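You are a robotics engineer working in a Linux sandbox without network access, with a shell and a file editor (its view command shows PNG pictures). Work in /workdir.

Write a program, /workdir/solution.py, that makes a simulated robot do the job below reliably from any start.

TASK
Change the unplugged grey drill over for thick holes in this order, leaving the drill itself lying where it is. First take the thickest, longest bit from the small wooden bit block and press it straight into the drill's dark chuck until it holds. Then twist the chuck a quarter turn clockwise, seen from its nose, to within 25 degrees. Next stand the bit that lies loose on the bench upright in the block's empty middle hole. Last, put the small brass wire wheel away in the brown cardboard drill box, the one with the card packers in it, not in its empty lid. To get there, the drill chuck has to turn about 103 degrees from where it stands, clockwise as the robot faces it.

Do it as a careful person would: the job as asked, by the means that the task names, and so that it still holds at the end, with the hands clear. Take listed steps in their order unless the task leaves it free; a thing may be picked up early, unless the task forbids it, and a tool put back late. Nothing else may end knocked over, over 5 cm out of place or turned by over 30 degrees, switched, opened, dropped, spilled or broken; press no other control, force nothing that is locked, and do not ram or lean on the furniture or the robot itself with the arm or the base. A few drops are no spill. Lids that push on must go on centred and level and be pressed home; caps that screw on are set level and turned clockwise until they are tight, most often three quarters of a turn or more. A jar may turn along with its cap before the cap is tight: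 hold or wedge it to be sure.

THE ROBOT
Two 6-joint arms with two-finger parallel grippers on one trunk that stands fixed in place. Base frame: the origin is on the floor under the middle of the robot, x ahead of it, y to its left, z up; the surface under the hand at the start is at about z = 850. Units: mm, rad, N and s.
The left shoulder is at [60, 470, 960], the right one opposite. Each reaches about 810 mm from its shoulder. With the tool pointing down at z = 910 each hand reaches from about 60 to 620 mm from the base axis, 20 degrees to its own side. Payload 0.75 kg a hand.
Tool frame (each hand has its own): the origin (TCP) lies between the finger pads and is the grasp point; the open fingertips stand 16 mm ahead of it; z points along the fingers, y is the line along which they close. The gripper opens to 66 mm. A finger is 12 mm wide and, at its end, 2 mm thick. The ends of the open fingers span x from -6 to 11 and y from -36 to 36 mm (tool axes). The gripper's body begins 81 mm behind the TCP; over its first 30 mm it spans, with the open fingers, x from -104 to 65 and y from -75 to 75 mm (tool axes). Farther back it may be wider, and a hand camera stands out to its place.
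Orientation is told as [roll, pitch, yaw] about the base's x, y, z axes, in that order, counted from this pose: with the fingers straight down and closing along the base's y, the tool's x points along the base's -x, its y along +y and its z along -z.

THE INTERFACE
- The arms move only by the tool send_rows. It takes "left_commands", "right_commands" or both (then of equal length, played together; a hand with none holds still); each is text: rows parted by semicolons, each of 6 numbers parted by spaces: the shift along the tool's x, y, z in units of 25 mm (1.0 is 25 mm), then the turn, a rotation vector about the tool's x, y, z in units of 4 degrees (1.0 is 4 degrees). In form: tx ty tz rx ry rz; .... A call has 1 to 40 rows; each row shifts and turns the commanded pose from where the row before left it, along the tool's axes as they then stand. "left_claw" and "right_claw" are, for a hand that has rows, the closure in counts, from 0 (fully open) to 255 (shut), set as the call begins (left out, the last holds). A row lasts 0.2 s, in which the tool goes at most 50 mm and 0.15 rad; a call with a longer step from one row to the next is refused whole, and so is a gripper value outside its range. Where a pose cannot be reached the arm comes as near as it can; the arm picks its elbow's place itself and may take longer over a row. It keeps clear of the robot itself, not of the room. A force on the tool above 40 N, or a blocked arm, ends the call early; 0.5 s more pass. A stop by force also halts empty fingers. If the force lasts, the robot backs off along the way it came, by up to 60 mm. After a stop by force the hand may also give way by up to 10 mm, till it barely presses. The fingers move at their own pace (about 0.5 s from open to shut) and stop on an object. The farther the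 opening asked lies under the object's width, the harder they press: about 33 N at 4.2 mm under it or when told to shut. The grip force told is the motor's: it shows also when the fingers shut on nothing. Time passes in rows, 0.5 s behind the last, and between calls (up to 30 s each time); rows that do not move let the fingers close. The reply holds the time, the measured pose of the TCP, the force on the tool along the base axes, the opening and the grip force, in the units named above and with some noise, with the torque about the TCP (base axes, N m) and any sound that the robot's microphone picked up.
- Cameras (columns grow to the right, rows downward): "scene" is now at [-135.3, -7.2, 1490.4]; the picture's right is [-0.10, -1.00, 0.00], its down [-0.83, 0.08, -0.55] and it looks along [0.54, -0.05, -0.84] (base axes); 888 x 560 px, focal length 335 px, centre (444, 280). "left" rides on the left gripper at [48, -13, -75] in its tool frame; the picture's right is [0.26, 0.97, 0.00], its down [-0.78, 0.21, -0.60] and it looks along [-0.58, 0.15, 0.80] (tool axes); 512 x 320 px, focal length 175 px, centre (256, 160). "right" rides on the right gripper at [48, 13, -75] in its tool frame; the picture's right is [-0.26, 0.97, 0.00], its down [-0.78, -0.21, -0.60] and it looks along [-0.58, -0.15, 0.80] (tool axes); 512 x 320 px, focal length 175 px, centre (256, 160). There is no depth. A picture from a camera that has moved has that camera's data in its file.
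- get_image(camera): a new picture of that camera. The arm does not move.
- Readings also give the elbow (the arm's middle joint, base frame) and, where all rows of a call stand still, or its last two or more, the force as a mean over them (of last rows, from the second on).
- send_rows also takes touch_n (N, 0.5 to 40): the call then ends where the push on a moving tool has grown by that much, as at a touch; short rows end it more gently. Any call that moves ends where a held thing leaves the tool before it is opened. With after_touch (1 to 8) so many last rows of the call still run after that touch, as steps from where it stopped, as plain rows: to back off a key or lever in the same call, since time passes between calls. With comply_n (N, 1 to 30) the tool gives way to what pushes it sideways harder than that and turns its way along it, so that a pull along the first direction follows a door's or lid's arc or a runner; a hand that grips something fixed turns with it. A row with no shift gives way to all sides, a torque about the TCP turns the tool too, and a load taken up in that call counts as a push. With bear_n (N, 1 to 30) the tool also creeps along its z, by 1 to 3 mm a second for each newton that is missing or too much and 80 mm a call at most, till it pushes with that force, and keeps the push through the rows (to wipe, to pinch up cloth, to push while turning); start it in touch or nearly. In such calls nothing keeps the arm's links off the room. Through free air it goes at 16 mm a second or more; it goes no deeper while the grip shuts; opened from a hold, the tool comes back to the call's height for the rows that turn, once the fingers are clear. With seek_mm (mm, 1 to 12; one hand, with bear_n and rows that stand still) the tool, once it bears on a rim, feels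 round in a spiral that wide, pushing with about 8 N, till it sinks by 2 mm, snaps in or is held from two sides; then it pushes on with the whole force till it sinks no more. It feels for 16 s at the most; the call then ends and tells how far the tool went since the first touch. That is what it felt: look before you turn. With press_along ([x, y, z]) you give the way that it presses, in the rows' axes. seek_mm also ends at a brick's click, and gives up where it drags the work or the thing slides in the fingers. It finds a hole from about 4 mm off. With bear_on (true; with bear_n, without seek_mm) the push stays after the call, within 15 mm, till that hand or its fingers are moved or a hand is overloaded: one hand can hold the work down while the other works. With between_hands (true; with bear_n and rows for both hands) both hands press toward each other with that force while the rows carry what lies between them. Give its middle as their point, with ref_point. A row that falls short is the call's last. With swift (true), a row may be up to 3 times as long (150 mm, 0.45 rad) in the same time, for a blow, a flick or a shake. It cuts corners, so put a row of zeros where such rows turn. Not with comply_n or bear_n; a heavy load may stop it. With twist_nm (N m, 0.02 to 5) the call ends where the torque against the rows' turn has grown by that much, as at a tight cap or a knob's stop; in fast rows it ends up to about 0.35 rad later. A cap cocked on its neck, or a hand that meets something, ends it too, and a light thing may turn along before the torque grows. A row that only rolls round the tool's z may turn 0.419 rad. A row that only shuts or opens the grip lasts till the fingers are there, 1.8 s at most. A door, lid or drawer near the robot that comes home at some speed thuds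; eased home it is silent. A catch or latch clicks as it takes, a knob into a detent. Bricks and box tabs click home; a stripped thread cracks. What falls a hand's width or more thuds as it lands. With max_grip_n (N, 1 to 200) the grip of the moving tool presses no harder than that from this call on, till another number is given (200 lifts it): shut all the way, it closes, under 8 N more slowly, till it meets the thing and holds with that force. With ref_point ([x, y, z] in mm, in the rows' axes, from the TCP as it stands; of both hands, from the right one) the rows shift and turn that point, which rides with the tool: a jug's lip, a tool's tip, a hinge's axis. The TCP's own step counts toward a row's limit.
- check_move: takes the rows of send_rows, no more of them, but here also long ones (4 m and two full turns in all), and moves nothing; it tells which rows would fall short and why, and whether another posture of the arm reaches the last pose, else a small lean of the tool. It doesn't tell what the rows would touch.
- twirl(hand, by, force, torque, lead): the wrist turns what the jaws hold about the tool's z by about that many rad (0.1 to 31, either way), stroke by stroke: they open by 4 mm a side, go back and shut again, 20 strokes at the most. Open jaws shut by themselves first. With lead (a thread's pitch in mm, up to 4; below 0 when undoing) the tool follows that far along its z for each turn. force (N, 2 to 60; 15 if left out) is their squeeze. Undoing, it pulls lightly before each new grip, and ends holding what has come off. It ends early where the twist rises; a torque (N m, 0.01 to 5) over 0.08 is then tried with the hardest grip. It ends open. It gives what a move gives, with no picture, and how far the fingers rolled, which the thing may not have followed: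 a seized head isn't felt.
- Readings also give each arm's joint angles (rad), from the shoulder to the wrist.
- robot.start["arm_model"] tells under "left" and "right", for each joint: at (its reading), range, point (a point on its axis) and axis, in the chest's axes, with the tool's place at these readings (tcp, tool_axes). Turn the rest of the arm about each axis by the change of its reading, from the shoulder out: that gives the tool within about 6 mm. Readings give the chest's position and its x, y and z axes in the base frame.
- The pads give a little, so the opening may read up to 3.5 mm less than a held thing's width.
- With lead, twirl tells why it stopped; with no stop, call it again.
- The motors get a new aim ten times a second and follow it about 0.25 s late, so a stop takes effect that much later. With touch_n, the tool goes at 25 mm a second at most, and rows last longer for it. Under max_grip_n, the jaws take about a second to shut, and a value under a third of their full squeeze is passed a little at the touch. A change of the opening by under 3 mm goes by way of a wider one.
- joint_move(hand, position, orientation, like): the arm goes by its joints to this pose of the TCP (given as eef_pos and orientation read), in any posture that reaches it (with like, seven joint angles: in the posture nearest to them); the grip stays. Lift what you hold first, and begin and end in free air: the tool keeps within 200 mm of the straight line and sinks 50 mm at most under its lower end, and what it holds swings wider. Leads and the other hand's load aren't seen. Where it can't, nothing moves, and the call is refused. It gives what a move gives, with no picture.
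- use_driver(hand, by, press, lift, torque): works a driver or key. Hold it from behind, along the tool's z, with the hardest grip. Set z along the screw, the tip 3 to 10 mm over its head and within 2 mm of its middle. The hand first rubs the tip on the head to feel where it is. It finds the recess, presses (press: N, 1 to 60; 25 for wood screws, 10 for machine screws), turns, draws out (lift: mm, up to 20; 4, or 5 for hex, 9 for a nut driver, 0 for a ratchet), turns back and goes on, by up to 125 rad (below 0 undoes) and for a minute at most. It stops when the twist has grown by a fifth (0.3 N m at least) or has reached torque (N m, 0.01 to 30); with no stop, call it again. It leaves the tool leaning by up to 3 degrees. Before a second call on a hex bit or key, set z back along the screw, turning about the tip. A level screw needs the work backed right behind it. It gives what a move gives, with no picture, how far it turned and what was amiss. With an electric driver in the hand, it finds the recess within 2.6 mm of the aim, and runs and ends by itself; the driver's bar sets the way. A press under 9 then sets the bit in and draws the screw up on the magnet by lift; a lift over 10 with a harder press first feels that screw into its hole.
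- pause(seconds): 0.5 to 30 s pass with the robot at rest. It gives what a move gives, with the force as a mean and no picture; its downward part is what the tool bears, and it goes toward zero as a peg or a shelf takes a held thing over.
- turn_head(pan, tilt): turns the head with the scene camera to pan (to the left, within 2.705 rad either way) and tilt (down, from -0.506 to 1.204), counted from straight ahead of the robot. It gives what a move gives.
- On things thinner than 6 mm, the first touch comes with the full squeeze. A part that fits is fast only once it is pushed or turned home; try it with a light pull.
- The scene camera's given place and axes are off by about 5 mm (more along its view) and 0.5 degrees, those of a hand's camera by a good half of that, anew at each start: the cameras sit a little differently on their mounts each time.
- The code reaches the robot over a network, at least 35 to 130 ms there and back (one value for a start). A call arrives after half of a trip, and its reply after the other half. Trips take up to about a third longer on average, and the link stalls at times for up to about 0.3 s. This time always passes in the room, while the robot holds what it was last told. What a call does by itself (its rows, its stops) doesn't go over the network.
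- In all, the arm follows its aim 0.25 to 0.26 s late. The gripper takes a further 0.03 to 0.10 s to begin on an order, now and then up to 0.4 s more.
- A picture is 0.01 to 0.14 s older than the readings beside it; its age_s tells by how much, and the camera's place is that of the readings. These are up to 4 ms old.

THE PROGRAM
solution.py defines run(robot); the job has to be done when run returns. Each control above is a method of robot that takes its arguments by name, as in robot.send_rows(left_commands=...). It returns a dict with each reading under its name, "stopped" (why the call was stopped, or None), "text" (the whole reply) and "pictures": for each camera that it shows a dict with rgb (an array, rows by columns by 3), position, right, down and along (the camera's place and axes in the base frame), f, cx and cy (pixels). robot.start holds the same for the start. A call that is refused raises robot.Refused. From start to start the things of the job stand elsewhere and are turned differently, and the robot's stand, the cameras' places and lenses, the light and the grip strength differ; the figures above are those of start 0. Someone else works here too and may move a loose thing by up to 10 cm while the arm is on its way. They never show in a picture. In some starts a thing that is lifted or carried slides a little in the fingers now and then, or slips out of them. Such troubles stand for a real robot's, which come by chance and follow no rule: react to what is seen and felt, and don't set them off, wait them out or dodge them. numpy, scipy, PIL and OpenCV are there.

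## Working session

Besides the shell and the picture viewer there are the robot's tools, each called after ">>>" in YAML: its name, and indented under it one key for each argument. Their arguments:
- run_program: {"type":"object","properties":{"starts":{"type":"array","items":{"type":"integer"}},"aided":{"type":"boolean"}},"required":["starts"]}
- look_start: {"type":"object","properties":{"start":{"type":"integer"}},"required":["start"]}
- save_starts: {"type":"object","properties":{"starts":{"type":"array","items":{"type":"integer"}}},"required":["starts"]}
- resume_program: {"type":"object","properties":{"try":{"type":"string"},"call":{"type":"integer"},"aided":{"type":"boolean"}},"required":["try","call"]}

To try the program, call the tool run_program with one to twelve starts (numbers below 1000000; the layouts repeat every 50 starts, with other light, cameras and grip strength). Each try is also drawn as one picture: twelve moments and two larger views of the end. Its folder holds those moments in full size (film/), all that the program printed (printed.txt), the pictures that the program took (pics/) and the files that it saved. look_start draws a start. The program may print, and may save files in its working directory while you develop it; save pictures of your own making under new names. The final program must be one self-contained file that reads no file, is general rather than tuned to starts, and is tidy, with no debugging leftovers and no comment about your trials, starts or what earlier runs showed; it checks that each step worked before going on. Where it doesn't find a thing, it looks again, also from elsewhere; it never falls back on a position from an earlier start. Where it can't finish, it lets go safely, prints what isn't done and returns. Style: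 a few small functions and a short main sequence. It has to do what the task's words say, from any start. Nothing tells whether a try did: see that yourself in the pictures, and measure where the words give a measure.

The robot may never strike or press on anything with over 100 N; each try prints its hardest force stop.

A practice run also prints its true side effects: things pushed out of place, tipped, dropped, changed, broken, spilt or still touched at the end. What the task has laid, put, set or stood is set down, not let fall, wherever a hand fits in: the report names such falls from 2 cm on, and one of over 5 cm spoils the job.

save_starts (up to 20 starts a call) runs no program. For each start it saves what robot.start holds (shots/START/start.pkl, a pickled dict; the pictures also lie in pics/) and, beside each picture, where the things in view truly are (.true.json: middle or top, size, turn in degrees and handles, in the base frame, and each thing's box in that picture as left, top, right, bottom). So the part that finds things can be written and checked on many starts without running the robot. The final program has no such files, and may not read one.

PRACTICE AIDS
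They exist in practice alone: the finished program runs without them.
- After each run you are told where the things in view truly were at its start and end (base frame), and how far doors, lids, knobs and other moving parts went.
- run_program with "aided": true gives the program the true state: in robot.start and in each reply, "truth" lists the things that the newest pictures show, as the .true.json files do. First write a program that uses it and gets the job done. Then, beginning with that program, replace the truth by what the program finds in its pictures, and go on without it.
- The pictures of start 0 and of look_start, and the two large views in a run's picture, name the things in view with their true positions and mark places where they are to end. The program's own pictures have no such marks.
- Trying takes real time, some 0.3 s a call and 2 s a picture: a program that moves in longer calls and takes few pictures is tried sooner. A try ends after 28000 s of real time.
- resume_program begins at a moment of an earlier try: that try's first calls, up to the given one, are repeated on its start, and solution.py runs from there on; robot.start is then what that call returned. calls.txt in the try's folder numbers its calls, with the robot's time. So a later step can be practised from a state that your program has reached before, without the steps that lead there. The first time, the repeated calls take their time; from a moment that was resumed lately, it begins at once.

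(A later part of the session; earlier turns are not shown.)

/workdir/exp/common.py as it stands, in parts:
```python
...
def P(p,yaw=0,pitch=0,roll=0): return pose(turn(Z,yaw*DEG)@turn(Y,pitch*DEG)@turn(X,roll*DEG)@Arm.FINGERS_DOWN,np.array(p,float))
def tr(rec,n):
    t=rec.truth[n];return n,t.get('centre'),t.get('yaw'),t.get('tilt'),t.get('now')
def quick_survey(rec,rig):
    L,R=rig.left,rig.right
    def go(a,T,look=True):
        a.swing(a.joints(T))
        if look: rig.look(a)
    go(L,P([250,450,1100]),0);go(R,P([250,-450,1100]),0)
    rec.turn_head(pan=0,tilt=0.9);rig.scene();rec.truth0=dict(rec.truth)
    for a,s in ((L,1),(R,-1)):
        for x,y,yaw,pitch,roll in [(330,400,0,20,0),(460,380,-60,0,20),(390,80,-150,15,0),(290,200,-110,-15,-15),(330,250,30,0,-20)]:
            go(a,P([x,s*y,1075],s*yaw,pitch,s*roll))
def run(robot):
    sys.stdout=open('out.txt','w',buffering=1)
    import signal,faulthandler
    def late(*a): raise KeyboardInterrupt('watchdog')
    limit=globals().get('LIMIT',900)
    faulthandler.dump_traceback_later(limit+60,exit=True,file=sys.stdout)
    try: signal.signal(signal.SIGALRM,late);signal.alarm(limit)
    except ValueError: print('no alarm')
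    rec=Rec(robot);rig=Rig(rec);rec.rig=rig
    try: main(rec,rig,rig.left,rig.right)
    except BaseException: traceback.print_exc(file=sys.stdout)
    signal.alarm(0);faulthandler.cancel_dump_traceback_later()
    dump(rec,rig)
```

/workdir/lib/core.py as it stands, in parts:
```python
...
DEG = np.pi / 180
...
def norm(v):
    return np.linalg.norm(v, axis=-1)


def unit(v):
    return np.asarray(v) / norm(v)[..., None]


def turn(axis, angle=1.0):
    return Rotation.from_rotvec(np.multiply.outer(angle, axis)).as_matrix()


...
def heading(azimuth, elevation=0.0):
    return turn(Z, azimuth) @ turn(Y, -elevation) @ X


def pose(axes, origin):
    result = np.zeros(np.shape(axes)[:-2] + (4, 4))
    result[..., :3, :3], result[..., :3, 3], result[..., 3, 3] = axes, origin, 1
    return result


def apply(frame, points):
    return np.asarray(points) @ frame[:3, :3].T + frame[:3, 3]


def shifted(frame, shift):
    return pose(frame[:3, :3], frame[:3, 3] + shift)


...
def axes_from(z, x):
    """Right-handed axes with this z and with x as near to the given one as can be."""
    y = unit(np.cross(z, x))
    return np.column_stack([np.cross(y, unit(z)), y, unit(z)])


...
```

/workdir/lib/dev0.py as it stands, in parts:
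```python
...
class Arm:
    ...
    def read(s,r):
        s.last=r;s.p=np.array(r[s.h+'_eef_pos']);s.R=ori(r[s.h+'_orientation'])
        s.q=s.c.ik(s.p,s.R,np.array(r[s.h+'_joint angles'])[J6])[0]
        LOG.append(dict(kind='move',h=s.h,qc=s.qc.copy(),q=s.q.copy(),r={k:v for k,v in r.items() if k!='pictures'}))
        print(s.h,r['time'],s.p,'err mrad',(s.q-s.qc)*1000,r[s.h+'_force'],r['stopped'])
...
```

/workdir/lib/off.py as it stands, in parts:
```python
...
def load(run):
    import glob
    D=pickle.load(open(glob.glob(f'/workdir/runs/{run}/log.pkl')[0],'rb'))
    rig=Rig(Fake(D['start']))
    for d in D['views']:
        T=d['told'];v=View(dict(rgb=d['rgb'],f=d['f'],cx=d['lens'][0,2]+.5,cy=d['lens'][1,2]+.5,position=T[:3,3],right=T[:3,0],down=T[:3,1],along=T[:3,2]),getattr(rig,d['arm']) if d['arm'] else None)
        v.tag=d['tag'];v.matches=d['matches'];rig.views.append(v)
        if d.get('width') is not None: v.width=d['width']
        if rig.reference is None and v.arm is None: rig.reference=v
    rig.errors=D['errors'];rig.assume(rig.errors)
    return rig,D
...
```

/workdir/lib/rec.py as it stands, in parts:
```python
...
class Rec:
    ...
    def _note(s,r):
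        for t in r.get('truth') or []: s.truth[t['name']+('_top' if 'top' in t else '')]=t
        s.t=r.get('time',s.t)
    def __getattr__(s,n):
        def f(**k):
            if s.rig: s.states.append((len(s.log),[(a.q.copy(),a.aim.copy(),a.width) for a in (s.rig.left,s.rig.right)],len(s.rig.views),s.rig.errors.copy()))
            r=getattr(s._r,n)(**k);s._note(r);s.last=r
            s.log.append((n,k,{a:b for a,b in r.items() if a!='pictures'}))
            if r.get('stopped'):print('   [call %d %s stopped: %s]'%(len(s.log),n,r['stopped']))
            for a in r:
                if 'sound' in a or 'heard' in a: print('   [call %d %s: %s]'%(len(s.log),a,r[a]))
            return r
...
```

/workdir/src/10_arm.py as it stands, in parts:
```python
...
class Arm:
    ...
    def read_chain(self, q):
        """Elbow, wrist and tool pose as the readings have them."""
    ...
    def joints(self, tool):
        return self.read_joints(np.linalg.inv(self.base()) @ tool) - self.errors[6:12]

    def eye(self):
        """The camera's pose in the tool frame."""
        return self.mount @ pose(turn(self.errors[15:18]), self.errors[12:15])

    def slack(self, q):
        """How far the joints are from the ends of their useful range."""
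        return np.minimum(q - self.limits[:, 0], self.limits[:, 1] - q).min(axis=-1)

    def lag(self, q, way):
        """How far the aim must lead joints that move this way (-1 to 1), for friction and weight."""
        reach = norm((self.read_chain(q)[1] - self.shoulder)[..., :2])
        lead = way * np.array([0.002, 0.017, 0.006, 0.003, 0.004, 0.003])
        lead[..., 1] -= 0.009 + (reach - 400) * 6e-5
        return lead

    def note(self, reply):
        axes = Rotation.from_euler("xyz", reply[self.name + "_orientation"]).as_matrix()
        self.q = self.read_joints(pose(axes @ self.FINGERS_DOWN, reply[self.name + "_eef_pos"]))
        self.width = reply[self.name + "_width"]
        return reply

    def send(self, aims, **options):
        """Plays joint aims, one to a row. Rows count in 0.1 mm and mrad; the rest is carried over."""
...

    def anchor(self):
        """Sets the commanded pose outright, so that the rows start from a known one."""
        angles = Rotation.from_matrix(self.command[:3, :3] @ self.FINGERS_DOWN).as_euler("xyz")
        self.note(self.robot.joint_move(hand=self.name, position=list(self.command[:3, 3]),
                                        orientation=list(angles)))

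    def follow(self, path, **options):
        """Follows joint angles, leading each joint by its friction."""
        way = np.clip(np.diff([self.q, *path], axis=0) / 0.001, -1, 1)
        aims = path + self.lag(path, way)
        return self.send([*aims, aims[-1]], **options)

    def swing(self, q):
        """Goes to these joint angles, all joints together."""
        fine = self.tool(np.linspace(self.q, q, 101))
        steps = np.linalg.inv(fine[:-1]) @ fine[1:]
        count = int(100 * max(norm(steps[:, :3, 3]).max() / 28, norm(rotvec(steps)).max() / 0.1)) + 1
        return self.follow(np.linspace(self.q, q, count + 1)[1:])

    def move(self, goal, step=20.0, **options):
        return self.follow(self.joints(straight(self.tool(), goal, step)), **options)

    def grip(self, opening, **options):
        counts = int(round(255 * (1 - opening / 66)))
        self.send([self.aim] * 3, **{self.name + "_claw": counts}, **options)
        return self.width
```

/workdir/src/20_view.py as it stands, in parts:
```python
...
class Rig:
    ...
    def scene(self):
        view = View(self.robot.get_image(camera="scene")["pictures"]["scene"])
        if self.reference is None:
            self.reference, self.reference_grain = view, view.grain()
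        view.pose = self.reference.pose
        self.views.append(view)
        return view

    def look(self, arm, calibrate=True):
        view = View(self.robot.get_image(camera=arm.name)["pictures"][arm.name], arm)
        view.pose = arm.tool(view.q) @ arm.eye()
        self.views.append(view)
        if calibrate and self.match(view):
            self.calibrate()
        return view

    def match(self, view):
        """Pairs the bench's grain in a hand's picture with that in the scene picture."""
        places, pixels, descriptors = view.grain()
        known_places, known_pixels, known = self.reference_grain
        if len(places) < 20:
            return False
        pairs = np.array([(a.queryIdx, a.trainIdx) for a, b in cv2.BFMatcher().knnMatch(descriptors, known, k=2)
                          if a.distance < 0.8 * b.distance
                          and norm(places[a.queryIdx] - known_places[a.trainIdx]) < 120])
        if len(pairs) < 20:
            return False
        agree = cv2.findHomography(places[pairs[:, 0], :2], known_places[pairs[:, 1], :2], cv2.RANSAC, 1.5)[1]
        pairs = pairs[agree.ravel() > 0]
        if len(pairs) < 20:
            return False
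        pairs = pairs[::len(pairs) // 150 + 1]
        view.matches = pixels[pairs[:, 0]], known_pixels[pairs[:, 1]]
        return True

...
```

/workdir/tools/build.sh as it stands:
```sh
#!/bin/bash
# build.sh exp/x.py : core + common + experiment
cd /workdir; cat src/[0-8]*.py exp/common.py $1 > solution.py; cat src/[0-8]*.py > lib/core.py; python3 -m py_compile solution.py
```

View /workdir/view/a.png

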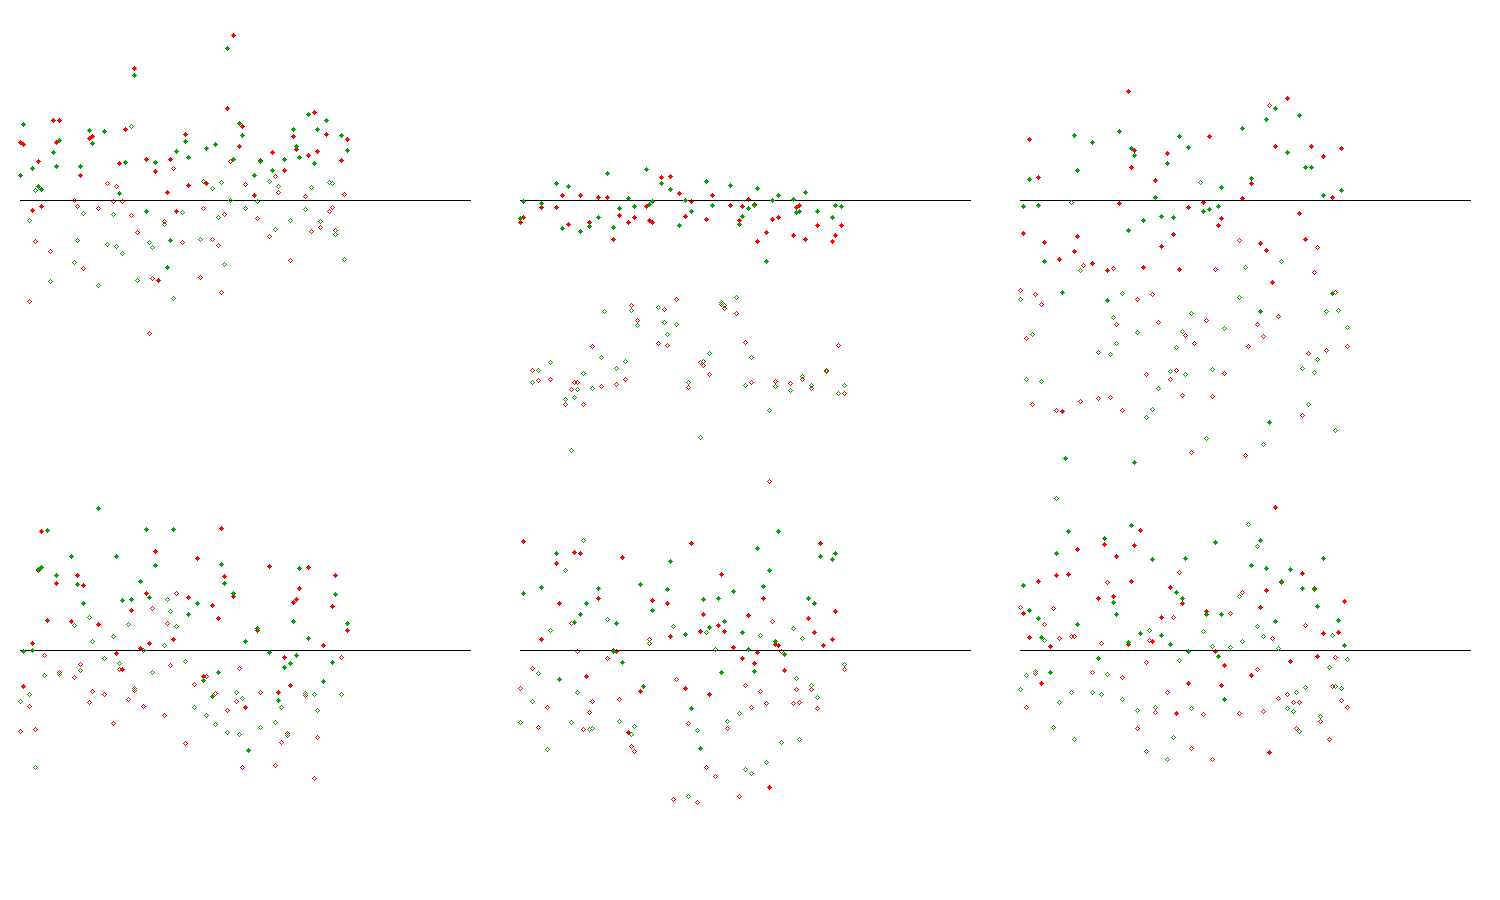

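```bash
cd /workdir && python3 - <<'E'
s=open('src/10_arm.py').read()
a=s.index("    def lag(self");b=s.index("    def note(")
s=s[:a]+'''    def levers(self, q, point=np.zeros(3)):
        """How a point of the tool moves with each joint, a row to a joint."""
        tools = self.tool(q[..., None, :] + 1e-5 * np.eye(7, 6))
        places = tools[..., :3, :3] @ point + tools[..., :3, 3]
        return (places[..., :6, :] - places[..., 6:, :]) / 1e-5

    def lag(self, q, way):
        """How far the aim must lead joints that move this way (-1 to 1), for friction and weight."""
        reach = norm((self.read_chain(q)[1] - self.shoulder)[..., :2])
        lead = way * np.array([2.6, 0, 6, 3.3, 3.6, 3]) + self.levers(q)[..., 2] * [0, 0.004, 0.011, 0.03, 0.026, 0]
        lead[..., 1] += (way[..., 1] - 1) * (4 + 0.033 * reach)
        return lead / 1000

'''+s[b:]
a=s.index("    def anchor(self");b=s.index("    def follow(")
s=s[:a]+'''    def nudge(self, aim):
        """Sets a nearby joint aim outright, which is steadier than a row."""
        tool = self.read_chain(aim)[2]
        angles = Rotation.from_matrix(tool[:3, :3] @ self.FINGERS_DOWN).as_euler("xyz")
        try:
            self.note(self.robot.joint_move(hand=self.name, position=list(tool[:3, 3]), orientation=list(angles)))
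            self.aim, self.command = aim, tool
        except self.robot.Refused:
            self.send([aim])

    def settle(self, goal, point=np.zeros(3), within=0.5, tries=12):
        """Works a point of the tool to where the goal pose has it; gives the way that is left."""
        for _ in range(tries):
            gap = apply(goal, point) - apply(self.tool(), point)
            if norm(gap) < within:
                break
            levers = self.levers(self.q, point)
            change = self.joints(goal) - self.q
            change -= np.clip(change, -0.008, 0.008)
            change += (gap - change @ levers) @ np.linalg.pinv(levers)
            way = np.clip(change / np.abs(change).max() * 4 * min(norm(gap), 1), -1, 1)
            self.nudge(self.q + change + self.lag(self.q, way))
        return apply(goal, point) - apply(self.tool(), point)

'''+s[b:]
open('src/10_arm.py','w').write(s)
s=open('lib/rec.py').read()
s=s.replace("            r=getattr(s._r,n)(**k);s._note(r);s.last=r\n","""            try: r=getattr(s._r,n)(**k)
            except s.Refused as e: print('   [refused %s: %s]'%(n,e));raise
            s._note(r);s.last=r
""")
open('lib/rec.py','w').write(s)
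s=open('src/20_view.py').read()
s=s.replace("        self.views.append(view)\n","        self.keep(view)\n").replace("    def match(self","""    def keep(self, view):
        view.hands = [(arm.q, arm.width) for arm in (self.left, self.right)]
        self.views.append(view)

    def match(self""")
open('src/20_view.py','w').write(s)
s=open('exp/common.py').read()
s=s.replace("go(R,P([250,-450,1100]),0)\n","go(R,P([250,-450,1100]),0);L.nudge(L.aim);R.nudge(R.aim)\n")
open('exp/common.py','w').write(s)
s=open('lib/off.py').read()
s=s.replace("v.tag=d['tag'];","v.tag=d['tag'];v.hands=d.get('hands');")
open('lib/off.py','w').write(s)
E
cat > exp/e8.py <<'E'
LIMIT=1100
def main(rec,rig,L,R):
    np.set_printoptions(precision=1)
    def C(n): return np.array(rec.truth[n]['centre'])
    def S(a,T,pt=np.zeros(3),w=.5,n=12,say=''):
        k=len(rec.log);g=a.settle(T,pt,w,n);print('  settle',say,len(rec.log)-k,g,'t',rec.t);return g
    def best(a,Ts): return max(Ts,key=lambda T:a.slack(a.joints(T)))
    def lk(a,tag,cal=False): rig.look(a,cal).tag=(tag,dict(rec.truth))
    quick_survey(rec,rig)
    sh=np.array([np.sin(50*DEG),0,np.cos(50*DEG)]);tip=58*sh
    g=C('thick drill bit')+[0,0,5]
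    az=np.arctan2(*(g-R.shoulder)[1::-1])/DEG+45
    T=P(g,az,-50);pre=shifted(T,-60*T[:3,2])
    for y,pi in ((-40,10),(60,0)): R.swing(R.joints(P(C('drill bit block')+130*Z,y,pi)));lk(R,'block',1)
    R.swing(R.joints(shifted(pre,80*Z)));R.move(pre);lk(R,'pre',1)
    R.grip(30);R.move(T,10);S(R,T);R.grip(0);lk(R,'shut')
    R.move(shifted(R.tool(),40*Z),5);R.move(shifted(T,150*Z));print(tr(rec,'drill bit block'))
    ax=-unit(np.array(rec.truth['drill chuck']['axis']));face=C('drill chuck nose')-9.5*ax
    Rm=turn(ax,15*DEG)@axes_from(ax,Z)@axes_from(sh,-Z).T
    G=pose(Rm,face-Rm@tip-15*ax)
    R.swing(R.joints(shifted(G,170*Z)));R.move(shifted(G,25*Z));R.move(shifted(G,5*Z),5);S(R,G,tip);lk(R,'front',1)
    for p,yaw,pitch in (((0,45,50),-90,-35),((-10,30,50),-65,-35)):
        V=P(face+p,yaw,pitch)
        if yaw==-90:L.swing(L.joints(shifted(V,120*Z+50*Y)))
        L.move(V);lk(L,'side',1)
    def bit(n='thick drill bit',h=53):
        t=rec.truth[n];d=turn(Z,t['yaw']*DEG)@turn(X,t['tilt']*DEG)@Z
        d=-d
        if d[:2]@ax[:2]<0:d[:2]*=-1
        return C(n)+h*d,d
    def rel(): return (bit()[0]-C('drill chuck nose')+9.5*ax)@axes_from(ax,Z)
    print(rel(),bit(),ax)
    G=shifted(G,face-4*ax-bit()[0]);S(R,G,tip,.3,20);print(rel());lk(L,'near');lk(R,'near')
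    n0=C('drill chuck nose')
    for d in [2,4,6,8,10,13,16,19,22,25,28,31,34,37,40]:
        g=S(R,shifted(G,d*ax),tip,.6,3,d-4);print('     ',rel(),C('drill chuck nose')-n0,rec.truth['drill chuck']['now'],rec.last['right_force'],(R.aim-R.q)*1e3)
        if norm(C('drill chuck nose')-n0)>7:break
    lk(L,'in');lk(R,'in')
    R.move(shifted(R.tool(),-6*ax),1);print('pull',rel(),C('drill chuck nose')-n0);lk(L,'pulled');lk(R,'pulled')
    R.grip(30);R.move(shifted(R.tool(),-60*R.tool()[:3,2]),10);R.grip(46);lk(L,'free');lk(R,'free');print('free',rel(),bit(),tr(rec,'drill chuck'))
    L.move(shifted(L.tool(),120*Z+100*Y));L.swing(L.joints(P([250,350,1100])))
    c=C('drill chuck')+2*ax
    def tw(roll):
        M=turn(ax,roll*DEG)@axes_from(ax,Z)@axes_from(heading(0,20*DEG),-Z).T;return pose(M,c-M@[2.7,0,6])
    for k in range(2):
        T=tw(5);R.move(shifted(T,-45*T[:3,2]));lk(R,'twist');R.move(T,8);S(R,T,n=4);print('w',R.grip(0),tr(rec,'drill chuck'))
        R.follow(R.joints(np.array([tw(r) for r in np.linspace(8,50,14)])));print(tr(rec,'drill chuck'),tr(rec,'electric drill'))
        R.grip(46);R.move(shifted(tw(50),-45*tw(50)[:3,2]),8);print(tr(rec,'drill chuck'),rel())
    lk(R,'twist');R.move(shifted(R.tool(),120*Z));rig.scene()
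    m=C('medium drill bit')
    for y,pi in ((120,10),(180,20)): R.swing(R.joints(P(m+150*Z,y,pi)));lk(R,'loose',1)
    Rm=axes_from(X,Z)@axes_from(sh,-Z).T;at=np.array([2.7,0,10]);tip=at+50*sh
    Rm=axes_from(X,Z)@axes_from(sh:=heading(0,30*DEG),-Z).T;at=np.array([1,0,12.5]);tip=at+50*sh
    T=pose(Rm,m+47*X-Rm@tip);R.grip(24);R.move(shifted(T,40*Z));lk(R,'loose',1);R.move(shifted(T,5*Z),6);S(R,T);print('w',R.grip(0));lk(R,'mshut')
    R.move(shifted(T,40*Z),6);lk(R,'mup');print(tr(rec,'medium drill bit'),apply(R.tool(),tip-47*sh));R.move(shifted(T,170*Z))
    M=turn(X,30*DEG)@Rm;p=np.array([330,m[1]+130,990.]);R.move(pose(M,p-M@tip));lk(R,'show')
    for pp,yaw,pitch in (((-15,45,40),-90,-10),((-15,35,45),-70,10)):
        V=P(p+pp,yaw,pitch)
        if yaw==-90:L.swing(L.joints(shifted(V,30*Z+100*Y)))
        L.move(V);lk(L,'show',1)
    L.move(shifted(L.tool(),50*Z+150*Y))
    hole=C('drill bit block')+15*Z
    T=best(R,[P(hole,y,-60) for y in (rec.truth['drill bit block']['yaw']+d for d in (70,90,110,-70,-90,-110))]);T=shifted(T,-T[:3,:3]@tip)
    R.move(shifted(R.tool(),70*Z));R.swing(R.joints(shifted(T,120*Z)));R.move(shifted(T,30*Z));lk(R,'over',1);R.move(shifted(T,8*Z),5);S(R,shifted(T,5*Z),tip);lk(R,'over')
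    print(tr(rec,'medium drill bit'),apply(R.tool(),tip-47*sh),hole)
    T=shifted(T,hole+52*Z-C('medium drill bit'));S(R,shifted(T,2*Z),tip,.25,20);lk(R,'over');print(tr(rec,'medium drill bit'))
    S(R,shifted(T,-2*Z),tip,.5,4);lk(R,'touch');print(tr(rec,'medium drill bit'),tr(rec,'drill bit block'),rec.last)
    if C('medium drill bit')[2]>925.5:
        r=R.send([R.aim]*3,bear_n=3,seek_mm=3,press_along=list(sh));print({k:v for k,v in r.items() if 'went' in k},rec.t)
        R.aim,R.command=R.q,R.read_chain(R.q)[2]
    else: R.move(shifted(T,-19*Z),2)
    lk(R,'stood');print(tr(rec,'medium drill bit'),tr(rec,'drill bit block'))
    R.grip(30);R.move(shifted(R.tool(),-60*R.tool()[:3,2]),10);lk(R,'mfree');R.move(shifted(R.tool(),120*Z));print(tr(rec,'medium drill bit'),tr(rec,'drill bit block'))
    w=C('wire wheel');az=np.arctan2(*(w-L.shoulder)[1::-1])/DEG
    for y,pi in ((az-60,-10),(az,20)): L.swing(L.joints(P(w+120*Z,y,pi)));lk(L,'wheel',1)
    T=P(w+19*Z,az,20);T=shifted(T,-T[:3,:3]@[2.7,0,2]);L.move(shifted(T,-45*T[:3,2]));lk(L,'wheel');L.move(T,6);S(L,T,n=4);print('w',L.grip(0));L.move(shifted(T,120*Z));lk(L,'wup');print(tr(rec,'wire wheel'))
    b=np.array(rec.truth['cardboard drill box_top']['top']);T=P(b+[-30,0,30],5,-30)
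    L.swing(L.joints(shifted(T,140*Z)));lk(L,'box');L.move(shifted(T,25*Z));print(tr(rec,'wire wheel'))
    for d in (12,8,4,0): S(L,shifted(T,d*Z),n=3);print(tr(rec,'wire wheel'))
    L.grip(66);L.move(shifted(T,-70*T[:3,2]),8);lk(L,'put');L.move(shifted(L.tool(),90*Z));lk(L,'put');print(tr(rec,'wire wheel'));rig.scene()
E
sed -i "s/,rec.last)$/)/" exp/e8.py; tools/build.sh exp/e8.py
```

```text
(no output)
```

>>> run_program:
  starts: [0,9,14]
  aided: true

```text
start 0: the program ran to its end; ended at 0 s after 0 calls; force stops 0; side effects: none; picture: runs/018_start0/film.png
truly, at the start (base frame, mm): drill chuck nose middle [355.0, -66.0, 874.0], turned 92.0 degrees; drill chuck middle [374.0, -73.0, 877.0], turned to 12.8 degrees (shut 0.0, open 360.0); medium drill bit middle [316.0, -280.0, 853.0], turned -90.0 degrees; bit block slot top [476.0, -374.0, 857.0], turned -50.0 degrees; wire wheel middle [391.0, 198.0, 874.0], turned 69.0 degrees; cardboard drill box top [619.0, 210.0, 853.0], turned -85.0 degrees; thin drill bit middle [449.0, -342.0, 899.0], turned -50.0 degrees; thick drill bit middle [503.0, -406.0, 911.0], turned -50.0 degrees; drill bit block middle [476.0, -374.0, 865.0], turned -50.0 degrees; electric drill middle [485.0, -79.0, 892.0], turned -21.0 degrees; drill trigger middle [518.0, -78.0, 896.0], slid to -0.0 (shut 0.0, open 7.0); drill plug middle [567.0, -214.0, 872.0], turned -102.0 degrees; grey drill cord middle [547.0, -80.0, 911.0]; wood chip middle [543.0, -495.0, 852.0], turned -120.0 degrees; cardboard drill box middle [619.0, 210.0, 887.0], turned -85.0 degrees; cartridge fuse middle [384.0, -620.0, 857.0], turned -80.0 degrees
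truly, at the end (base frame, mm): drill chuck nose middle [355.0, -66.0, 874.0], turned 92.0 degrees; drill chuck middle [374.0, -73.0, 877.0], turned to 12.8 degrees (shut 0.0, open 360.0); medium drill bit middle [316.0, -280.0, 853.0], turned -90.0 degrees; bit block slot top [476.0, -374.0, 857.0], turned -50.0 degrees; wire wheel middle [391.0, 198.0, 874.0], turned 69.0 degrees; cardboard drill box top [619.0, 210.0, 853.0], turned -85.0 degrees; thin drill bit middle [449.0, -342.0, 899.0], turned -50.0 degrees; thick drill bit middle [503.0, -406.0, 911.0], turned -50.0 degrees; drill bit block middle [476.0, -374.0, 865.0], turned -50.0 degrees; electric drill middle [485.0, -79.0, 892.0], turned -21.0 degrees; drill trigger middle [518.0, -78.0, 896.0], slid to -0.0 (shut 0.0, open 7.0); drill plug middle [567.0, -214.0, 872.0], turned -102.0 degrees; grey drill cord middle [547.0, -80.0, 911.0]; wood chip middle [543.0, -495.0, 852.0], turned -120.0 degrees; cardboard drill box middle [619.0, 210.0, 887.0], turned -85.0 degrees; cartridge fuse middle [384.0, -620.0, 857.0], turned -80.0 degrees
truly, parts that move: drill chuck turns from 0 (shut) to 360 (open) degrees: 12.8 at the start, 12.8 to 12.8 on the way, 12.8 at the end; drill trigger slides from 0 (shut) to 7 (open) mm: -0 at the start, -0 to -0 on the way, -0 at the end

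start 9: the program ran to its end; ended at 0 s after 0 calls; force stops 0; side effects: none; picture: runs/018_start9/film.png
truly, at the start (base frame, mm): drill chuck nose middle [367.0, -69.0, 883.0], turned 89.0 degrees; drill chuck middle [387.0, -69.0, 883.0], turned to 1.1 degrees (shut 0.0, open 360.0); medium drill bit middle [316.0, -280.0, 853.0], turned -90.0 degrees; bit block slot top [444.0, -403.0, 857.0], turned -5.0 degrees; wire wheel middle [295.0, 181.0, 874.0], turned 172.0 degrees; cardboard drill box top [619.0, 210.0, 853.0], turned -85.0 degrees; thin drill bit middle [402.0, -399.0, 899.0], turned -5.0 degrees; thick drill bit middle [486.0, -407.0, 911.0], turned -5.0 degrees; drill bit block middle [444.0, -403.0, 865.0], turned -5.0 degrees; cardboard box lid middle [598.0, 465.0, 926.0], turned -85.0 degrees; grey drill cord middle [508.0, -239.0, 896.0]; card scrap middle [505.0, 339.0, 851.0], turned -70.0 degrees; marked pine block middle [490.0, 700.0, 867.0], turned -86.0 degrees; timber batten middle [300.0, 720.0, 870.0], turned -88.0 degrees; drill plug middle [584.0, -200.0, 871.0], turned -90.0 degrees; wood chip middle [543.0, -495.0, 852.0], turned -120.0 degrees
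truly, at the end (base frame, mm): drill chuck nose middle [367.0, -69.0, 883.0], turned 89.0 degrees; drill chuck middle [387.0, -69.0, 883.0], turned to 1.1 degrees (shut 0.0, open 360.0); medium drill bit middle [316.0, -280.0, 853.0], turned -90.0 degrees; bit block slot top [444.0, -403.0, 857.0], turned -5.0 degrees; wire wheel middle [295.0, 181.0, 874.0], turned 172.0 degrees; cardboard drill box top [619.0, 210.0, 853.0], turned -85.0 degrees; thin drill bit middle [402.0, -399.0, 899.0], turned -5.0 degrees; thick drill bit middle [486.0, -407.0, 911.0], turned -5.0 degrees; drill bit block middle [444.0, -403.0, 865.0], turned -5.0 degrees; cardboard box lid middle [598.0, 465.0, 926.0], turned -85.0 degrees; grey drill cord middle [508.0, -239.0, 896.0]; card scrap middle [505.0, 339.0, 851.0], turned -70.0 degrees; marked pine block middle [490.0, 700.0, 867.0], turned -86.0 degrees; timber batten middle [300.0, 720.0, 870.0], turned -88.0 degrees; drill plug middle [584.0, -200.0, 871.0], turned -90.0 degrees; wood chip middle [543.0, -495.0, 852.0], turned -120.0 degrees
truly, parts that move: drill chuck turns from 0 (shut) to 360 (open) degrees: 1.1 at the start, 1.1 to 1.1 on the way, 1.1 at the end

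start 14: the program ran to its end; ended at 0 s after 0 calls; force stops 0; side effects: none; picture: runs/018_start14/film.png
truly, at the start (base frame, mm): drill chuck nose middle [367.0, -20.0, 883.0], turned 90.0 degrees; drill chuck middle [387.0, -20.0, 883.0], turned to 1.1 degrees (shut 0.0, open 360.0); medium drill bit middle [316.0, -230.0, 853.0], turned -90.0 degrees; bit block slot top [487.0, -346.0, 857.0], turned -11.0 degrees; wire wheel middle [402.0, 190.0, 874.0], turned 170.0 degrees; cardboard drill box top [619.0, 260.0, 853.0], turned -85.0 degrees; thin drill bit middle [445.0, -339.0, 899.0], turned -12.0 degrees; grey drill cord middle [535.0, -208.0, 902.0]; electric drill middle [494.0, 13.0, 877.0], turned 0.0 degrees; drill trigger middle [525.0, 26.0, 874.0], slid to -0.0 (shut 0.0, open 7.0); thick drill bit middle [528.0, -354.0, 911.0], turned -11.0 degrees; drill bit block middle [487.0, -346.0, 865.0], turned -11.0 degrees; drill plug middle [584.0, -150.0, 871.0], turned -90.0 degrees; wood chip middle [543.0, -445.0, 852.0], turned -120.0 degrees; cardboard drill box middle [619.0, 260.0, 887.0], turned -85.0 degrees
truly, at the end (base frame, mm): drill chuck nose middle [367.0, -20.0, 883.0], turned 90.0 degrees; drill chuck middle [387.0, -20.0, 883.0], turned to 1.1 degrees (shut 0.0, open 360.0); medium drill bit middle [316.0, -230.0, 853.0], turned -90.0 degrees; bit block slot top [487.0, -346.0, 857.0], turned -11.0 degrees; wire wheel middle [402.0, 190.0, 874.0], turned 170.0 degrees; cardboard drill box top [619.0, 260.0, 853.0], turned -85.0 degrees; thin drill bit middle [445.0, -339.0, 899.0], turned -12.0 degrees; grey drill cord middle [535.0, -208.0, 902.0]; electric drill middle [494.0, 13.0,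 877.0], turned 0.0 degrees; drill trigger middle [525.0, 26.0, 874.0], slid to -0.0 (shut 0.0, open 7.0); thick drill bit middle [528.0, -354.0, 911.0], turned -11.0 degrees; drill bit block middle [487.0, -346.0, 865.0], turned -11.0 degrees; drill plug middle [584.0, -150.0, 871.0], turned -90.0 degrees; wood chip middle [543.0, -445.0, 852.0], turned -120.0 degrees; cardboard drill box middle [619.0, 260.0, 887.0], turned -85.0 degrees
truly, parts that move: drill chuck turns from 0 (shut) to 360 (open) degrees: 1.1 at the start, 1.1 to 1.1 on the way, 1.1 at the end; drill trigger slides from 0 (shut) to 7 (open) mm: -0 at the start, -0 to -0 on the way, -0 at the end
```

```bash
cd /workdir; tail -n 100 runs/018_start*/out.txt | cut -c1-200 | uniq
```

```text
==> runs/018_start0/out.txt <==
Traceback (most recent call last):
  File "solution.py", line 380, in run
    try: main(rec,rig,rig.left,rig.right)
         ~~~~^^^^^^^^^^^^^^^^^^^^^^^^^^^^
  File "solution.py", line 392, in main
    quick_survey(rec,rig)
    ~~~~~~~~~~~~^^^^^^^^^
  File "solution.py", line 366, in quick_survey
    go(L,P([250,450,1100]),0);go(R,P([250,-450,1100]),0);L.nudge(L.aim);R.nudge(R.aim)
    ~~^^^^^^^^^^^^^^^^^^^^^^^
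  File "solution.py", line 364, in go
    a.swing(a.joints(T))
    ~~~~~~~^^^^^^^^^^^^^
  File "solution.py", line 210, in swing
    return self.follow(np.linspace(self.q, q, count + 1)[1:])
           ~~~~~~~~~~~^^^^^^^^^^^^^^^^^^^^^^^^^^^^^^^^^^^^^^^
  File "solution.py", line 202, in follow
    aims = path + self.lag(path, way)
                  ~~~~~~~~^^^^^^^^^^^
  File "solution.py", line 150, in lag
    lead = way * np.array([2.6, 0, 6, 3.3, 3.6, 3]) + self.levers(q)[..., 2] * [0, 0.004, 0.011, 0.03, 0.026, 0]
                                                      ~~~~~~~~~~~^^^
  File "solution.py", line 143, in levers
    tools = self.tool(q[..., None, :] + 1e-5 * np.eye(7, 6))
  File "solution.py", line 128, in tool
    return self.base() @ self.read_chain((self.q if q is None else q) + self.errors[6:12])[2]
                         ~~~~~~~~~~~~~~~^^^^^^^^^^^^^^^^^^^^^^^^^^^^^^^^^^^^^^^^^^^^^^^^^^
  File "solution.py", line 105, in read_chain
    upper = turn(Z, q[..., 0]) @ turn(Y, q[..., 1])
            ~~~~^^^^^^^^^^^^^^
  File "solution.py", line 35, in turn
    return Rotation.from_rotvec(np.multiply.outer(angle, axis)).as_matrix()
           ~~~~~~~~~~~~~~~~~~~~^^^^^^^^^^^^^^^^^^^^^^^^^^^^^^^^
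  File "scipy/spatial/transform/_rotation.pyx", line 1280, in scipy.spatial.transform._rotation.Rotation.from_rotvec
ValueError: Expected `rot_vec` to have shape (3,) or (N, 3), got (19, 7, 3)

==> runs/018_start14/out.txt <==
Traceback (most recent call last):
  File "solution.py", line 380, in run
    try: main(rec,rig,rig.left,rig.right)
         ~~~~^^^^^^^^^^^^^^^^^^^^^^^^^^^^
  File "solution.py", line 392, in main
    quick_survey(rec,rig)
    ~~~~~~~~~~~~^^^^^^^^^
  File "solution.py", line 366, in quick_survey
    go(L,P([250,450,1100]),0);go(R,P([250,-450,1100]),0);L.nudge(L.aim);R.nudge(R.aim)
    ~~^^^^^^^^^^^^^^^^^^^^^^^
  File "solution.py", line 364, in go
    a.swing(a.joints(T))
    ~~~~~~~^^^^^^^^^^^^^
  File "solution.py", line 210, in swing
    return self.follow(np.linspace(self.q, q, count + 1)[1:])
           ~~~~~~~~~~~^^^^^^^^^^^^^^^^^^^^^^^^^^^^^^^^^^^^^^^
  File "solution.py", line 202, in follow
    aims = path + self.lag(path, way)
                  ~~~~~~~~^^^^^^^^^^^
  File "solution.py", line 150, in lag
    lead = way * np.array([2.6, 0, 6, 3.3, 3.6, 3]) + self.levers(q)[..., 2] * [0, 0.004, 0.011, 0.03, 0.026, 0]
                                                      ~~~~~~~~~~~^^^
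  File "solution.py", line 143, in levers
    tools = self.tool(q[..., None, :] + 1e-5 * np.eye(7, 6))
  File "solution.py", line 128, in tool
    return self.base() @ self.read_chain((self.q if q is None else q) + self.errors[6:12])[2]
                         ~~~~~~~~~~~~~~~^^^^^^^^^^^^^^^^^^^^^^^^^^^^^^^^^^^^^^^^^^^^^^^^^^
  File "solution.py", line 105, in read_chain
    upper = turn(Z, q[..., 0]) @ turn(Y, q[..., 1])
            ~~~~^^^^^^^^^^^^^^
  File "solution.py", line 35, in turn
    return Rotation.from_rotvec(np.multiply.outer(angle, axis)).as_matrix()
           ~~~~~~~~~~~~~~~~~~~~^^^^^^^^^^^^^^^^^^^^^^^^^^^^^^^^
  File "scipy/spatial/transform/_rotation.pyx", line 1280, in scipy.spatial.transform._rotation.Rotation.from_rotvec
ValueError: Expected `rot_vec` to have shape (3,) or (N, 3), got (18, 7, 3)

==> runs/018_start9/out.txt <==
Traceback (most recent call last):
  File "solution.py", line 380, in run
    try: main(rec,rig,rig.left,rig.right)
         ~~~~^^^^^^^^^^^^^^^^^^^^^^^^^^^^
  File "solution.py", line 392, in main
    quick_survey(rec,rig)
    ~~~~~~~~~~~~^^^^^^^^^
  File "solution.py", line 366, in quick_survey
    go(L,P([250,450,1100]),0);go(R,P([250,-450,1100]),0);L.nudge(L.aim);R.nudge(R.aim)
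    ~~^^^^^^^^^^^^^^^^^^^^^^^
  File "solution.py", line 364, in go
    a.swing(a.joints(T))
    ~~~~~~~^^^^^^^^^^^^^
  File "solution.py", line 210, in swing
    return self.follow(np.linspace(self.q, q, count + 1)[1:])
           ~~~~~~~~~~~^^^^^^^^^^^^^^^^^^^^^^^^^^^^^^^^^^^^^^^
  File "solution.py", line 202, in follow
    aims = path + self.lag(path, way)
                  ~~~~~~~~^^^^^^^^^^^
  File "solution.py", line 150, in lag
    lead = way * np.array([2.6, 0, 6, 3.3, 3.6, 3]) + self.levers(q)[..., 2] * [0, 0.004, 0.011, 0.03, 0.026, 0]
                                                      ~~~~~~~~~~~^^^
  File "solution.py", line 143, in levers
    tools = self.tool(q[..., None, :] + 1e-5 * np.eye(7, 6))
  File "solution.py", line 128, in tool
    return self.base() @ self.read_chain((self.q if q is None else q) + self.errors[6:12])[2]
                         ~~~~~~~~~~~~~~~^^^^^^^^^^^^^^^^^^^^^^^^^^^^^^^^^^^^^^^^^^^^^^^^^^
  File "solution.py", line 105, in read_chain
    upper = turn(Z, q[..., 0]) @ turn(Y, q[..., 1])
            ~~~~^^^^^^^^^^^^^^
  File "solution.py", line 35, in turn
    return Rotation.from_rotvec(np.multiply.outer(angle, axis)).as_matrix()
           ~~~~~~~~~~~~~~~~~~~~^^^^^^^^^^^^^^^^^^^^^^^^^^^^^^^^
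  File "scipy/spatial/transform/_rotation.pyx", line 1280, in scipy.spatial.transform._rotation.Rotation.from_rotvec
ValueError: Expected `rot_vec` to have shape (3,) or (N, 3), got (6, 7, 3)
```

```bash
cd /workdir && python3 - <<'E'
s=open('src/00_head.py').read()
s=s.replace("""    return Rotation.from_rotvec(np.multiply.outer(angle, axis)).as_matrix()
""","""    vectors = np.multiply.outer(angle, axis)
    return Rotation.from_rotvec(vectors.reshape(-1, 3)).as_matrix().reshape(vectors.shape + (3,))
""")
open('src/00_head.py','w').write(s)
E
cat > tools/mock.py <<'E'
"""mock.py RUN : dry-run solution.py on a kinematic mock that serves the nearest recorded picture"""
import sys,os,pickle,glob,numpy as np,importlib.util,signal
from scipy.spatial.transform import Rotation as Ro
D=pickle.load(open(glob.glob(f'/workdir/runs/{sys.argv[1]}/log.pkl')[0],'rb'));FD=np.diag([-1.,1,-1])
class M:
    class Refused(Exception):pass
    start=D['start']
    def __init__(s):
        s.T={};s.w={};s.t=0
        for h in('left','right'):
            T=np.eye(4);T[:3,3]=s.start[h+'_eef_pos'];T[:3,:3]=Ro.from_euler('xyz',s.start[h+'_orientation']).as_matrix()@FD;s.T[h]=T;s.w[h]=66
    def r(s):
        s.t+=.6;r=dict(time=s.t,stopped=None,text='',truth=list((D.get('truth0') or D['truth']).values())+[t for k,t in D['truth'].items() if k not in (D.get('truth0') or {})])
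        for h,T in s.T.items(): r.update({h+'_eef_pos':T[:3,3]-[0,0,6],h+'_orientation':Ro.from_matrix(T[:3,:3]@FD).as_euler('xyz'),h+'_width':s.w[h],h+'_force':[0,0,0],h+'_mean force':[0,0,0],h+'_grip_force':0})
        return r
    def send_rows(s,**k):
        for h in s.T:
            if h+'_commands' in k:
                rows=[np.array(x.split(),float) for x in k[h+'_commands'].split(';')];assert len(rows)<=40
                for x in rows:
                    if np.linalg.norm(x[:3])*25>50 or np.linalg.norm(x[3:])*np.radians(4)>.15: raise s.Refused('long row')
                for x in rows:
                    S=np.eye(4);S[:3,3]=x[:3]*25;S[:3,:3]=Ro.from_rotvec(x[3:]*np.radians(4)).as_matrix();s.T[h]=s.T[h]@S;s.t+=.2
            if h+'_claw' in k: s.w[h]=max(5,66*(1-k[h+'_claw']/255))
        return s.r()
    def joint_move(s,hand,position,orientation,**k):
        s.T[hand][:3,3]=position;s.T[hand][:3,:3]=Ro.from_euler('xyz',orientation).as_matrix()@FD;return s.r()
    def pause(s,**k):return s.r()
    turn_head=pause
    def get_image(s,camera):
        V=[v for v in D['views'] if (v['arm'] or 'scene')==camera]
        v=V[0] if camera=='scene' else min(V,key=lambda v:np.linalg.norm(v['told'][:3,3]-(s.T[camera]@[48,0,-75,1])[:3])+150*np.linalg.norm(v['told'][:3,2]-s.T[camera][:3,:3]@[-.58,0,.8]))
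        T=v['told'];return dict(stopped=None,truth=s.r()['truth'],pictures={camera:dict(rgb=v['rgb'],f=v['f'],cx=v['lens'][0,2]+.5,cy=v['lens'][1,2]+.5,position=T[:3,3],right=T[:3,0],down=T[:3,1],along=T[:3,2])})
os.makedirs('/tmp/mock',exist_ok=True);os.chdir('/tmp/mock')
sp=importlib.util.spec_from_file_location('solution','/workdir/solution.py');m=importlib.util.module_from_spec(sp);sp.loader.exec_module(m);m.run(M())
E
sed -i 's/traceback.print_exc(file=sys.stdout)/print("\\n".join(l for l in traceback.format_exc().split("\\n") if "^^" not in l))/' exp/common.py
tools/build.sh exp/e8.py; time timeout 300 python3 tools/mock.py 014_start0; tail -n 12 /tmp/mock/out.txt | cut -c1-200
```

```text
w 5
('wire wheel', [391.0, 198.0, 874.0], 69.0, 0, None)
('wire wheel', [391.0, 198.0, 874.0], 69.0, 0, None)
  settle  3 [-0.9  0.2  2.8] t 314.9999999999964
('wire wheel', [391.0, 198.0, 874.0], 69.0, 0, None)
  settle  3 [-0.   0.   3.8] t 316.7999999999965
('wire wheel', [391.0, 198.0, 874.0], 69.0, 0, None)
  settle  0 [-0.   0.  -0.2] t 316.7999999999965
('wire wheel', [391.0, 198.0, 874.0], 69.0, 0, None)
  settle  3 [-0.8  0.3  2.9] t 318.59999999999656
('wire wheel', [391.0, 198.0, 874.0], 69.0, 0, None)
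('wire wheel', [391.0, 198.0, 874.0], 69.0, 0, None)
real	0m8.729s
user	0m11.063s
sys	0m0.417s
```

>>> run_program:
  starts: [0,9,14]
  aided: true

```text
start 0: the program ran to its end; ended at 308 s after 279 calls; force stops 0; side effects: bit tipped; picture: runs/019_start0/film.png
truly, at the start (base frame, mm): drill chuck nose middle [355.0, -66.0, 874.0], turned 92.0 degrees; drill chuck middle [374.0, -73.0, 877.0], turned to 12.8 degrees (shut 0.0, open 360.0); medium drill bit middle [316.0, -280.0, 853.0], turned -90.0 degrees; bit block slot top [476.0, -374.0, 857.0], turned -50.0 degrees; wire wheel middle [391.0, 198.0, 874.0], turned 69.0 degrees; cardboard drill box top [619.0, 210.0, 853.0], turned -85.0 degrees; thin drill bit middle [449.0, -342.0, 899.0], turned -50.0 degrees; thick drill bit middle [503.0, -406.0, 911.0], turned -50.0 degrees; drill bit block middle [476.0, -374.0, 865.0], turned -50.0 degrees; electric drill middle [485.0, -79.0, 892.0], turned -21.0 degrees; drill trigger middle [518.0, -78.0, 896.0], slid to -0.0 (shut 0.0, open 7.0); drill plug middle [567.0, -214.0, 872.0], turned -102.0 degrees; grey drill cord middle [547.0, -80.0, 911.0]; wood chip middle [543.0, -495.0, 852.0], turned -120.0 degrees; cardboard drill box middle [619.0, 210.0, 887.0], turned -85.0 degrees; cartridge fuse middle [384.0, -620.0, 857.0], turned -80.0 degrees
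truly, at the end (base frame, mm): drill chuck nose middle [363.0, -68.0, 875.0], turned -116.0 degrees; drill chuck middle [382.0, -76.0, 877.0], turned to -70.5 degrees (shut 0.0, open 360.0); medium drill bit middle [472.0, -370.0, 905.0], turned -148.0 degrees; bit block slot top [472.0, -370.0, 857.0], turned -51.0 degrees; wire wheel middle [605.0, 199.0, 868.0], turned 102.0 degrees; cardboard drill box top [619.0, 211.0, 853.0], turned -85.0 degrees; cardboard drill box middle [619.0, 211.0, 887.0], turned -85.0 degrees; long card packer middle [685.0, 234.0, 871.0], turned -85.0 degrees; drill bit block middle [472.0, -370.0, 865.0], turned -51.0 degrees; small card packer middle [713.0, 123.0, 867.0], turned -85.0 degrees; wood chip middle [543.0, -495.0, 852.0], turned -120.0 degrees; cartridge fuse middle [384.0, -620.0, 857.0], turned -80.0 degrees; blue charger plug middle [644.0, -458.0, 868.0], turned 159.0 degrees; cardboard box lid middle [598.0, 465.0, 926.0], turned -85.0 degrees; grey drill cord middle [552.0, -87.0, 909.0]; drill plug middle [578.0, -215.0, 871.0], turned -87.0 degrees
truly, parts that move: drill chuck turns from 0 (shut) to 360 (open) degrees: 12.8 at the start, -70.5 to 20.8 on the way, -70.5 at the end; drill trigger slides from 0 (shut) to 7 (open) mm: -0 at the start, -0 to 0.7 on the way, -0 at the end; blue charger black clamp lever turns from 0 (shut) to 28 (open) degrees: -0 at the start, -0 to -0 on the way, -0 at the end; multimeter dial turns from 0 (shut) to 180 (open) degrees: 0 at the start, 0 to 0 on the way, 0 at the end

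start 9: the program ran to its end; ended at 177 s after 139 calls; force stops 0; side effects: none; picture: runs/019_start9/film.png
truly, at the start (base frame, mm): drill chuck nose middle [367.0, -69.0, 883.0], turned 89.0 degrees; drill chuck middle [387.0, -69.0, 883.0], turned to 1.1 degrees (shut 0.0, open 360.0); medium drill bit middle [316.0, -280.0, 853.0], turned -90.0 degrees; bit block slot top [444.0, -403.0, 857.0], turned -5.0 degrees; wire wheel middle [295.0, 181.0, 874.0], turned 172.0 degrees; cardboard drill box top [619.0, 210.0, 853.0], turned -85.0 degrees; thin drill bit middle [402.0, -399.0, 899.0], turned -5.0 degrees; thick drill bit middle [486.0, -407.0, 911.0], turned -5.0 degrees; drill bit block middle [444.0, -403.0, 865.0], turned -5.0 degrees; cardboard box lid middle [598.0, 465.0, 926.0], turned -85.0 degrees; grey drill cord middle [508.0, -239.0, 896.0]; card scrap middle [505.0, 339.0, 851.0], turned -70.0 degrees; marked pine block middle [490.0, 700.0, 867.0], turned -86.0 degrees; timber batten middle [300.0, 720.0, 870.0], turned -88.0 degrees; drill plug middle [584.0, -200.0, 871.0], turned -90.0 degrees; wood chip middle [543.0, -495.0, 852.0], turned -120.0 degrees
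truly, at the end (base frame, mm): drill chuck nose middle [367.0, -65.0, 884.0], turned -91.0 degrees; drill chuck middle [388.0, -65.0, 884.0], turned to -38.4 degrees (shut 0.0, open 360.0); medium drill bit middle [316.0, -280.0, 853.0], turned -90.0 degrees; bit block slot top [440.0, -401.0, 857.0], turned -5.0 degrees; wire wheel middle [295.0, 181.0, 874.0], turned 172.0 degrees; cardboard drill box top [619.0, 210.0, 853.0], turned -85.0 degrees; thick drill bit middle [320.0, -64.0, 884.0], turned 89.0 degrees; electric drill middle [495.0, -33.0, 877.0], turned -1.0 degrees; drill trigger middle [526.0, -21.0, 874.0], slid to -0.0 (shut 0.0, open 7.0); grey drill cord middle [507.0, -236.0, 896.0]; drill plug middle [584.0, -200.0, 871.0], turned -90.0 degrees; thin drill bit middle [398.0, -397.0, 899.0], turned 3.0 degrees; drill bit block middle [440.0, -401.0, 865.0], turned -5.0 degrees; cardboard drill box middle [619.0, 210.0, 887.0], turned -85.0 degrees; small card packer middle [713.0, 123.0, 867.0], turned -85.0 degrees; cardboard box lid middle [598.0, 465.0, 926.0], turned -85.0 degrees
truly, parts that move: drill chuck turns from 0 (shut) to 360 (open) degrees: 1.1 at the start, -38.4 to 1.1 on the way, -38.4 at the end; drill trigger slides from 0 (shut) to 7 (open) mm: -0 at the start, -0 to -0 on the way, -0 at the end; blue charger black clamp lever turns from 0 (shut) to 28 (open) degrees: -0 at the start, -0 to -0 on the way, -0 at the end; multimeter dial turns from 0 (shut) to 180 (open) degrees: 0 at the start, 0 to 0 on the way, 0 at the end

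start 14: the program ran to its end; ended at 163 s after 119 calls; force stops 0; side effects: bit tipped; picture: runs/019_start14/film.png
truly, at the start (base frame, mm): drill chuck nose middle [367.0, -20.0, 883.0], turned 90.0 degrees; drill chuck middle [387.0, -20.0, 883.0], turned to 1.1 degrees (shut 0.0, open 360.0); medium drill bit middle [316.0, -230.0, 853.0], turned -90.0 degrees; bit block slot top [487.0, -346.0, 857.0], turned -11.0 degrees; wire wheel middle [402.0, 190.0, 874.0], turned 170.0 degrees; cardboard drill box top [619.0, 260.0, 853.0], turned -85.0 degrees; thin drill bit middle [445.0, -339.0, 899.0], turned -12.0 degrees; grey drill cord middle [535.0, -208.0, 902.0]; electric drill middle [494.0, 13.0, 877.0], turned 0.0 degrees; drill trigger middle [525.0, 26.0, 874.0], slid to -0.0 (shut 0.0, open 7.0); thick drill bit middle [528.0, -354.0, 911.0], turned -11.0 degrees; drill bit block middle [487.0, -346.0, 865.0], turned -11.0 degrees; drill plug middle [584.0, -150.0, 871.0], turned -90.0 degrees; wood chip middle [543.0, -445.0, 852.0], turned -120.0 degrees; cardboard drill box middle [619.0, 260.0, 887.0], turned -85.0 degrees
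truly, at the end (base frame, mm): drill chuck nose middle [374.0, -21.0, 883.0], turned -90.0 degrees; drill chuck middle [395.0, -21.0, 883.0], turned to -48.3 degrees (shut 0.0, open 360.0); medium drill bit middle [316.0, -230.0, 853.0], turned -90.0 degrees; bit block slot top [489.0, -348.0, 857.0], turned -11.0 degrees; wire wheel middle [402.0, 190.0, 874.0], turned 170.0 degrees; cardboard drill box top [619.0, 260.0, 853.0], turned -85.0 degrees; thick drill bit middle [307.0, 34.0, 854.0], turned 92.0 degrees; electric drill middle [501.0, 14.0, 877.0], turned 0.0 degrees; drill trigger middle [532.0, 26.0, 874.0], slid to -0.0 (shut 0.0, open 7.0); grey drill cord middle [536.0, -207.0, 901.0]; drill plug middle [584.0, -150.0, 871.0], turned -90.0 degrees; drill bit block middle [489.0, -348.0, 865.0], turned -11.0 degrees; cardboard drill box middle [619.0, 260.0, 887.0], turned -85.0 degrees; small card packer middle [713.0, 173.0, 867.0], turned -85.0 degrees; multimeter dial middle [784.0, 64.0, 889.0], turned to 0.0 degrees (shut 0.0, open 180.0); red test lead middle [786.0, 65.0, 888.0]
truly, parts that move: drill chuck turns from 0 (shut) to 360 (open) degrees: 1.1 at the start, -48.3 to 1.1 on the way, -48.3 at the end; drill trigger slides from 0 (shut) to 7 (open) mm: -0 at the start, -0 to -0 on the way, -0 at the end; inner bench outlet switch turns from 0 (shut) to 48 (open) degrees: 0 at the start, 0 to 0 on the way, 0 at the end; blue charger black clamp lever turns from 0 (shut) to 28 (open) degrees: -0 at the start, -0 to -0 on the way, -0 at the end; blue charger red clamp lever turns from 0 (shut) to 28 (open) degrees: -0 at the start, -0 to -0 on the way, -0 at the end; multimeter dial turns from 0 (shut) to 180 (open) degrees: 0 at the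 start, 0 to 0 on the way, 0 at the end
```

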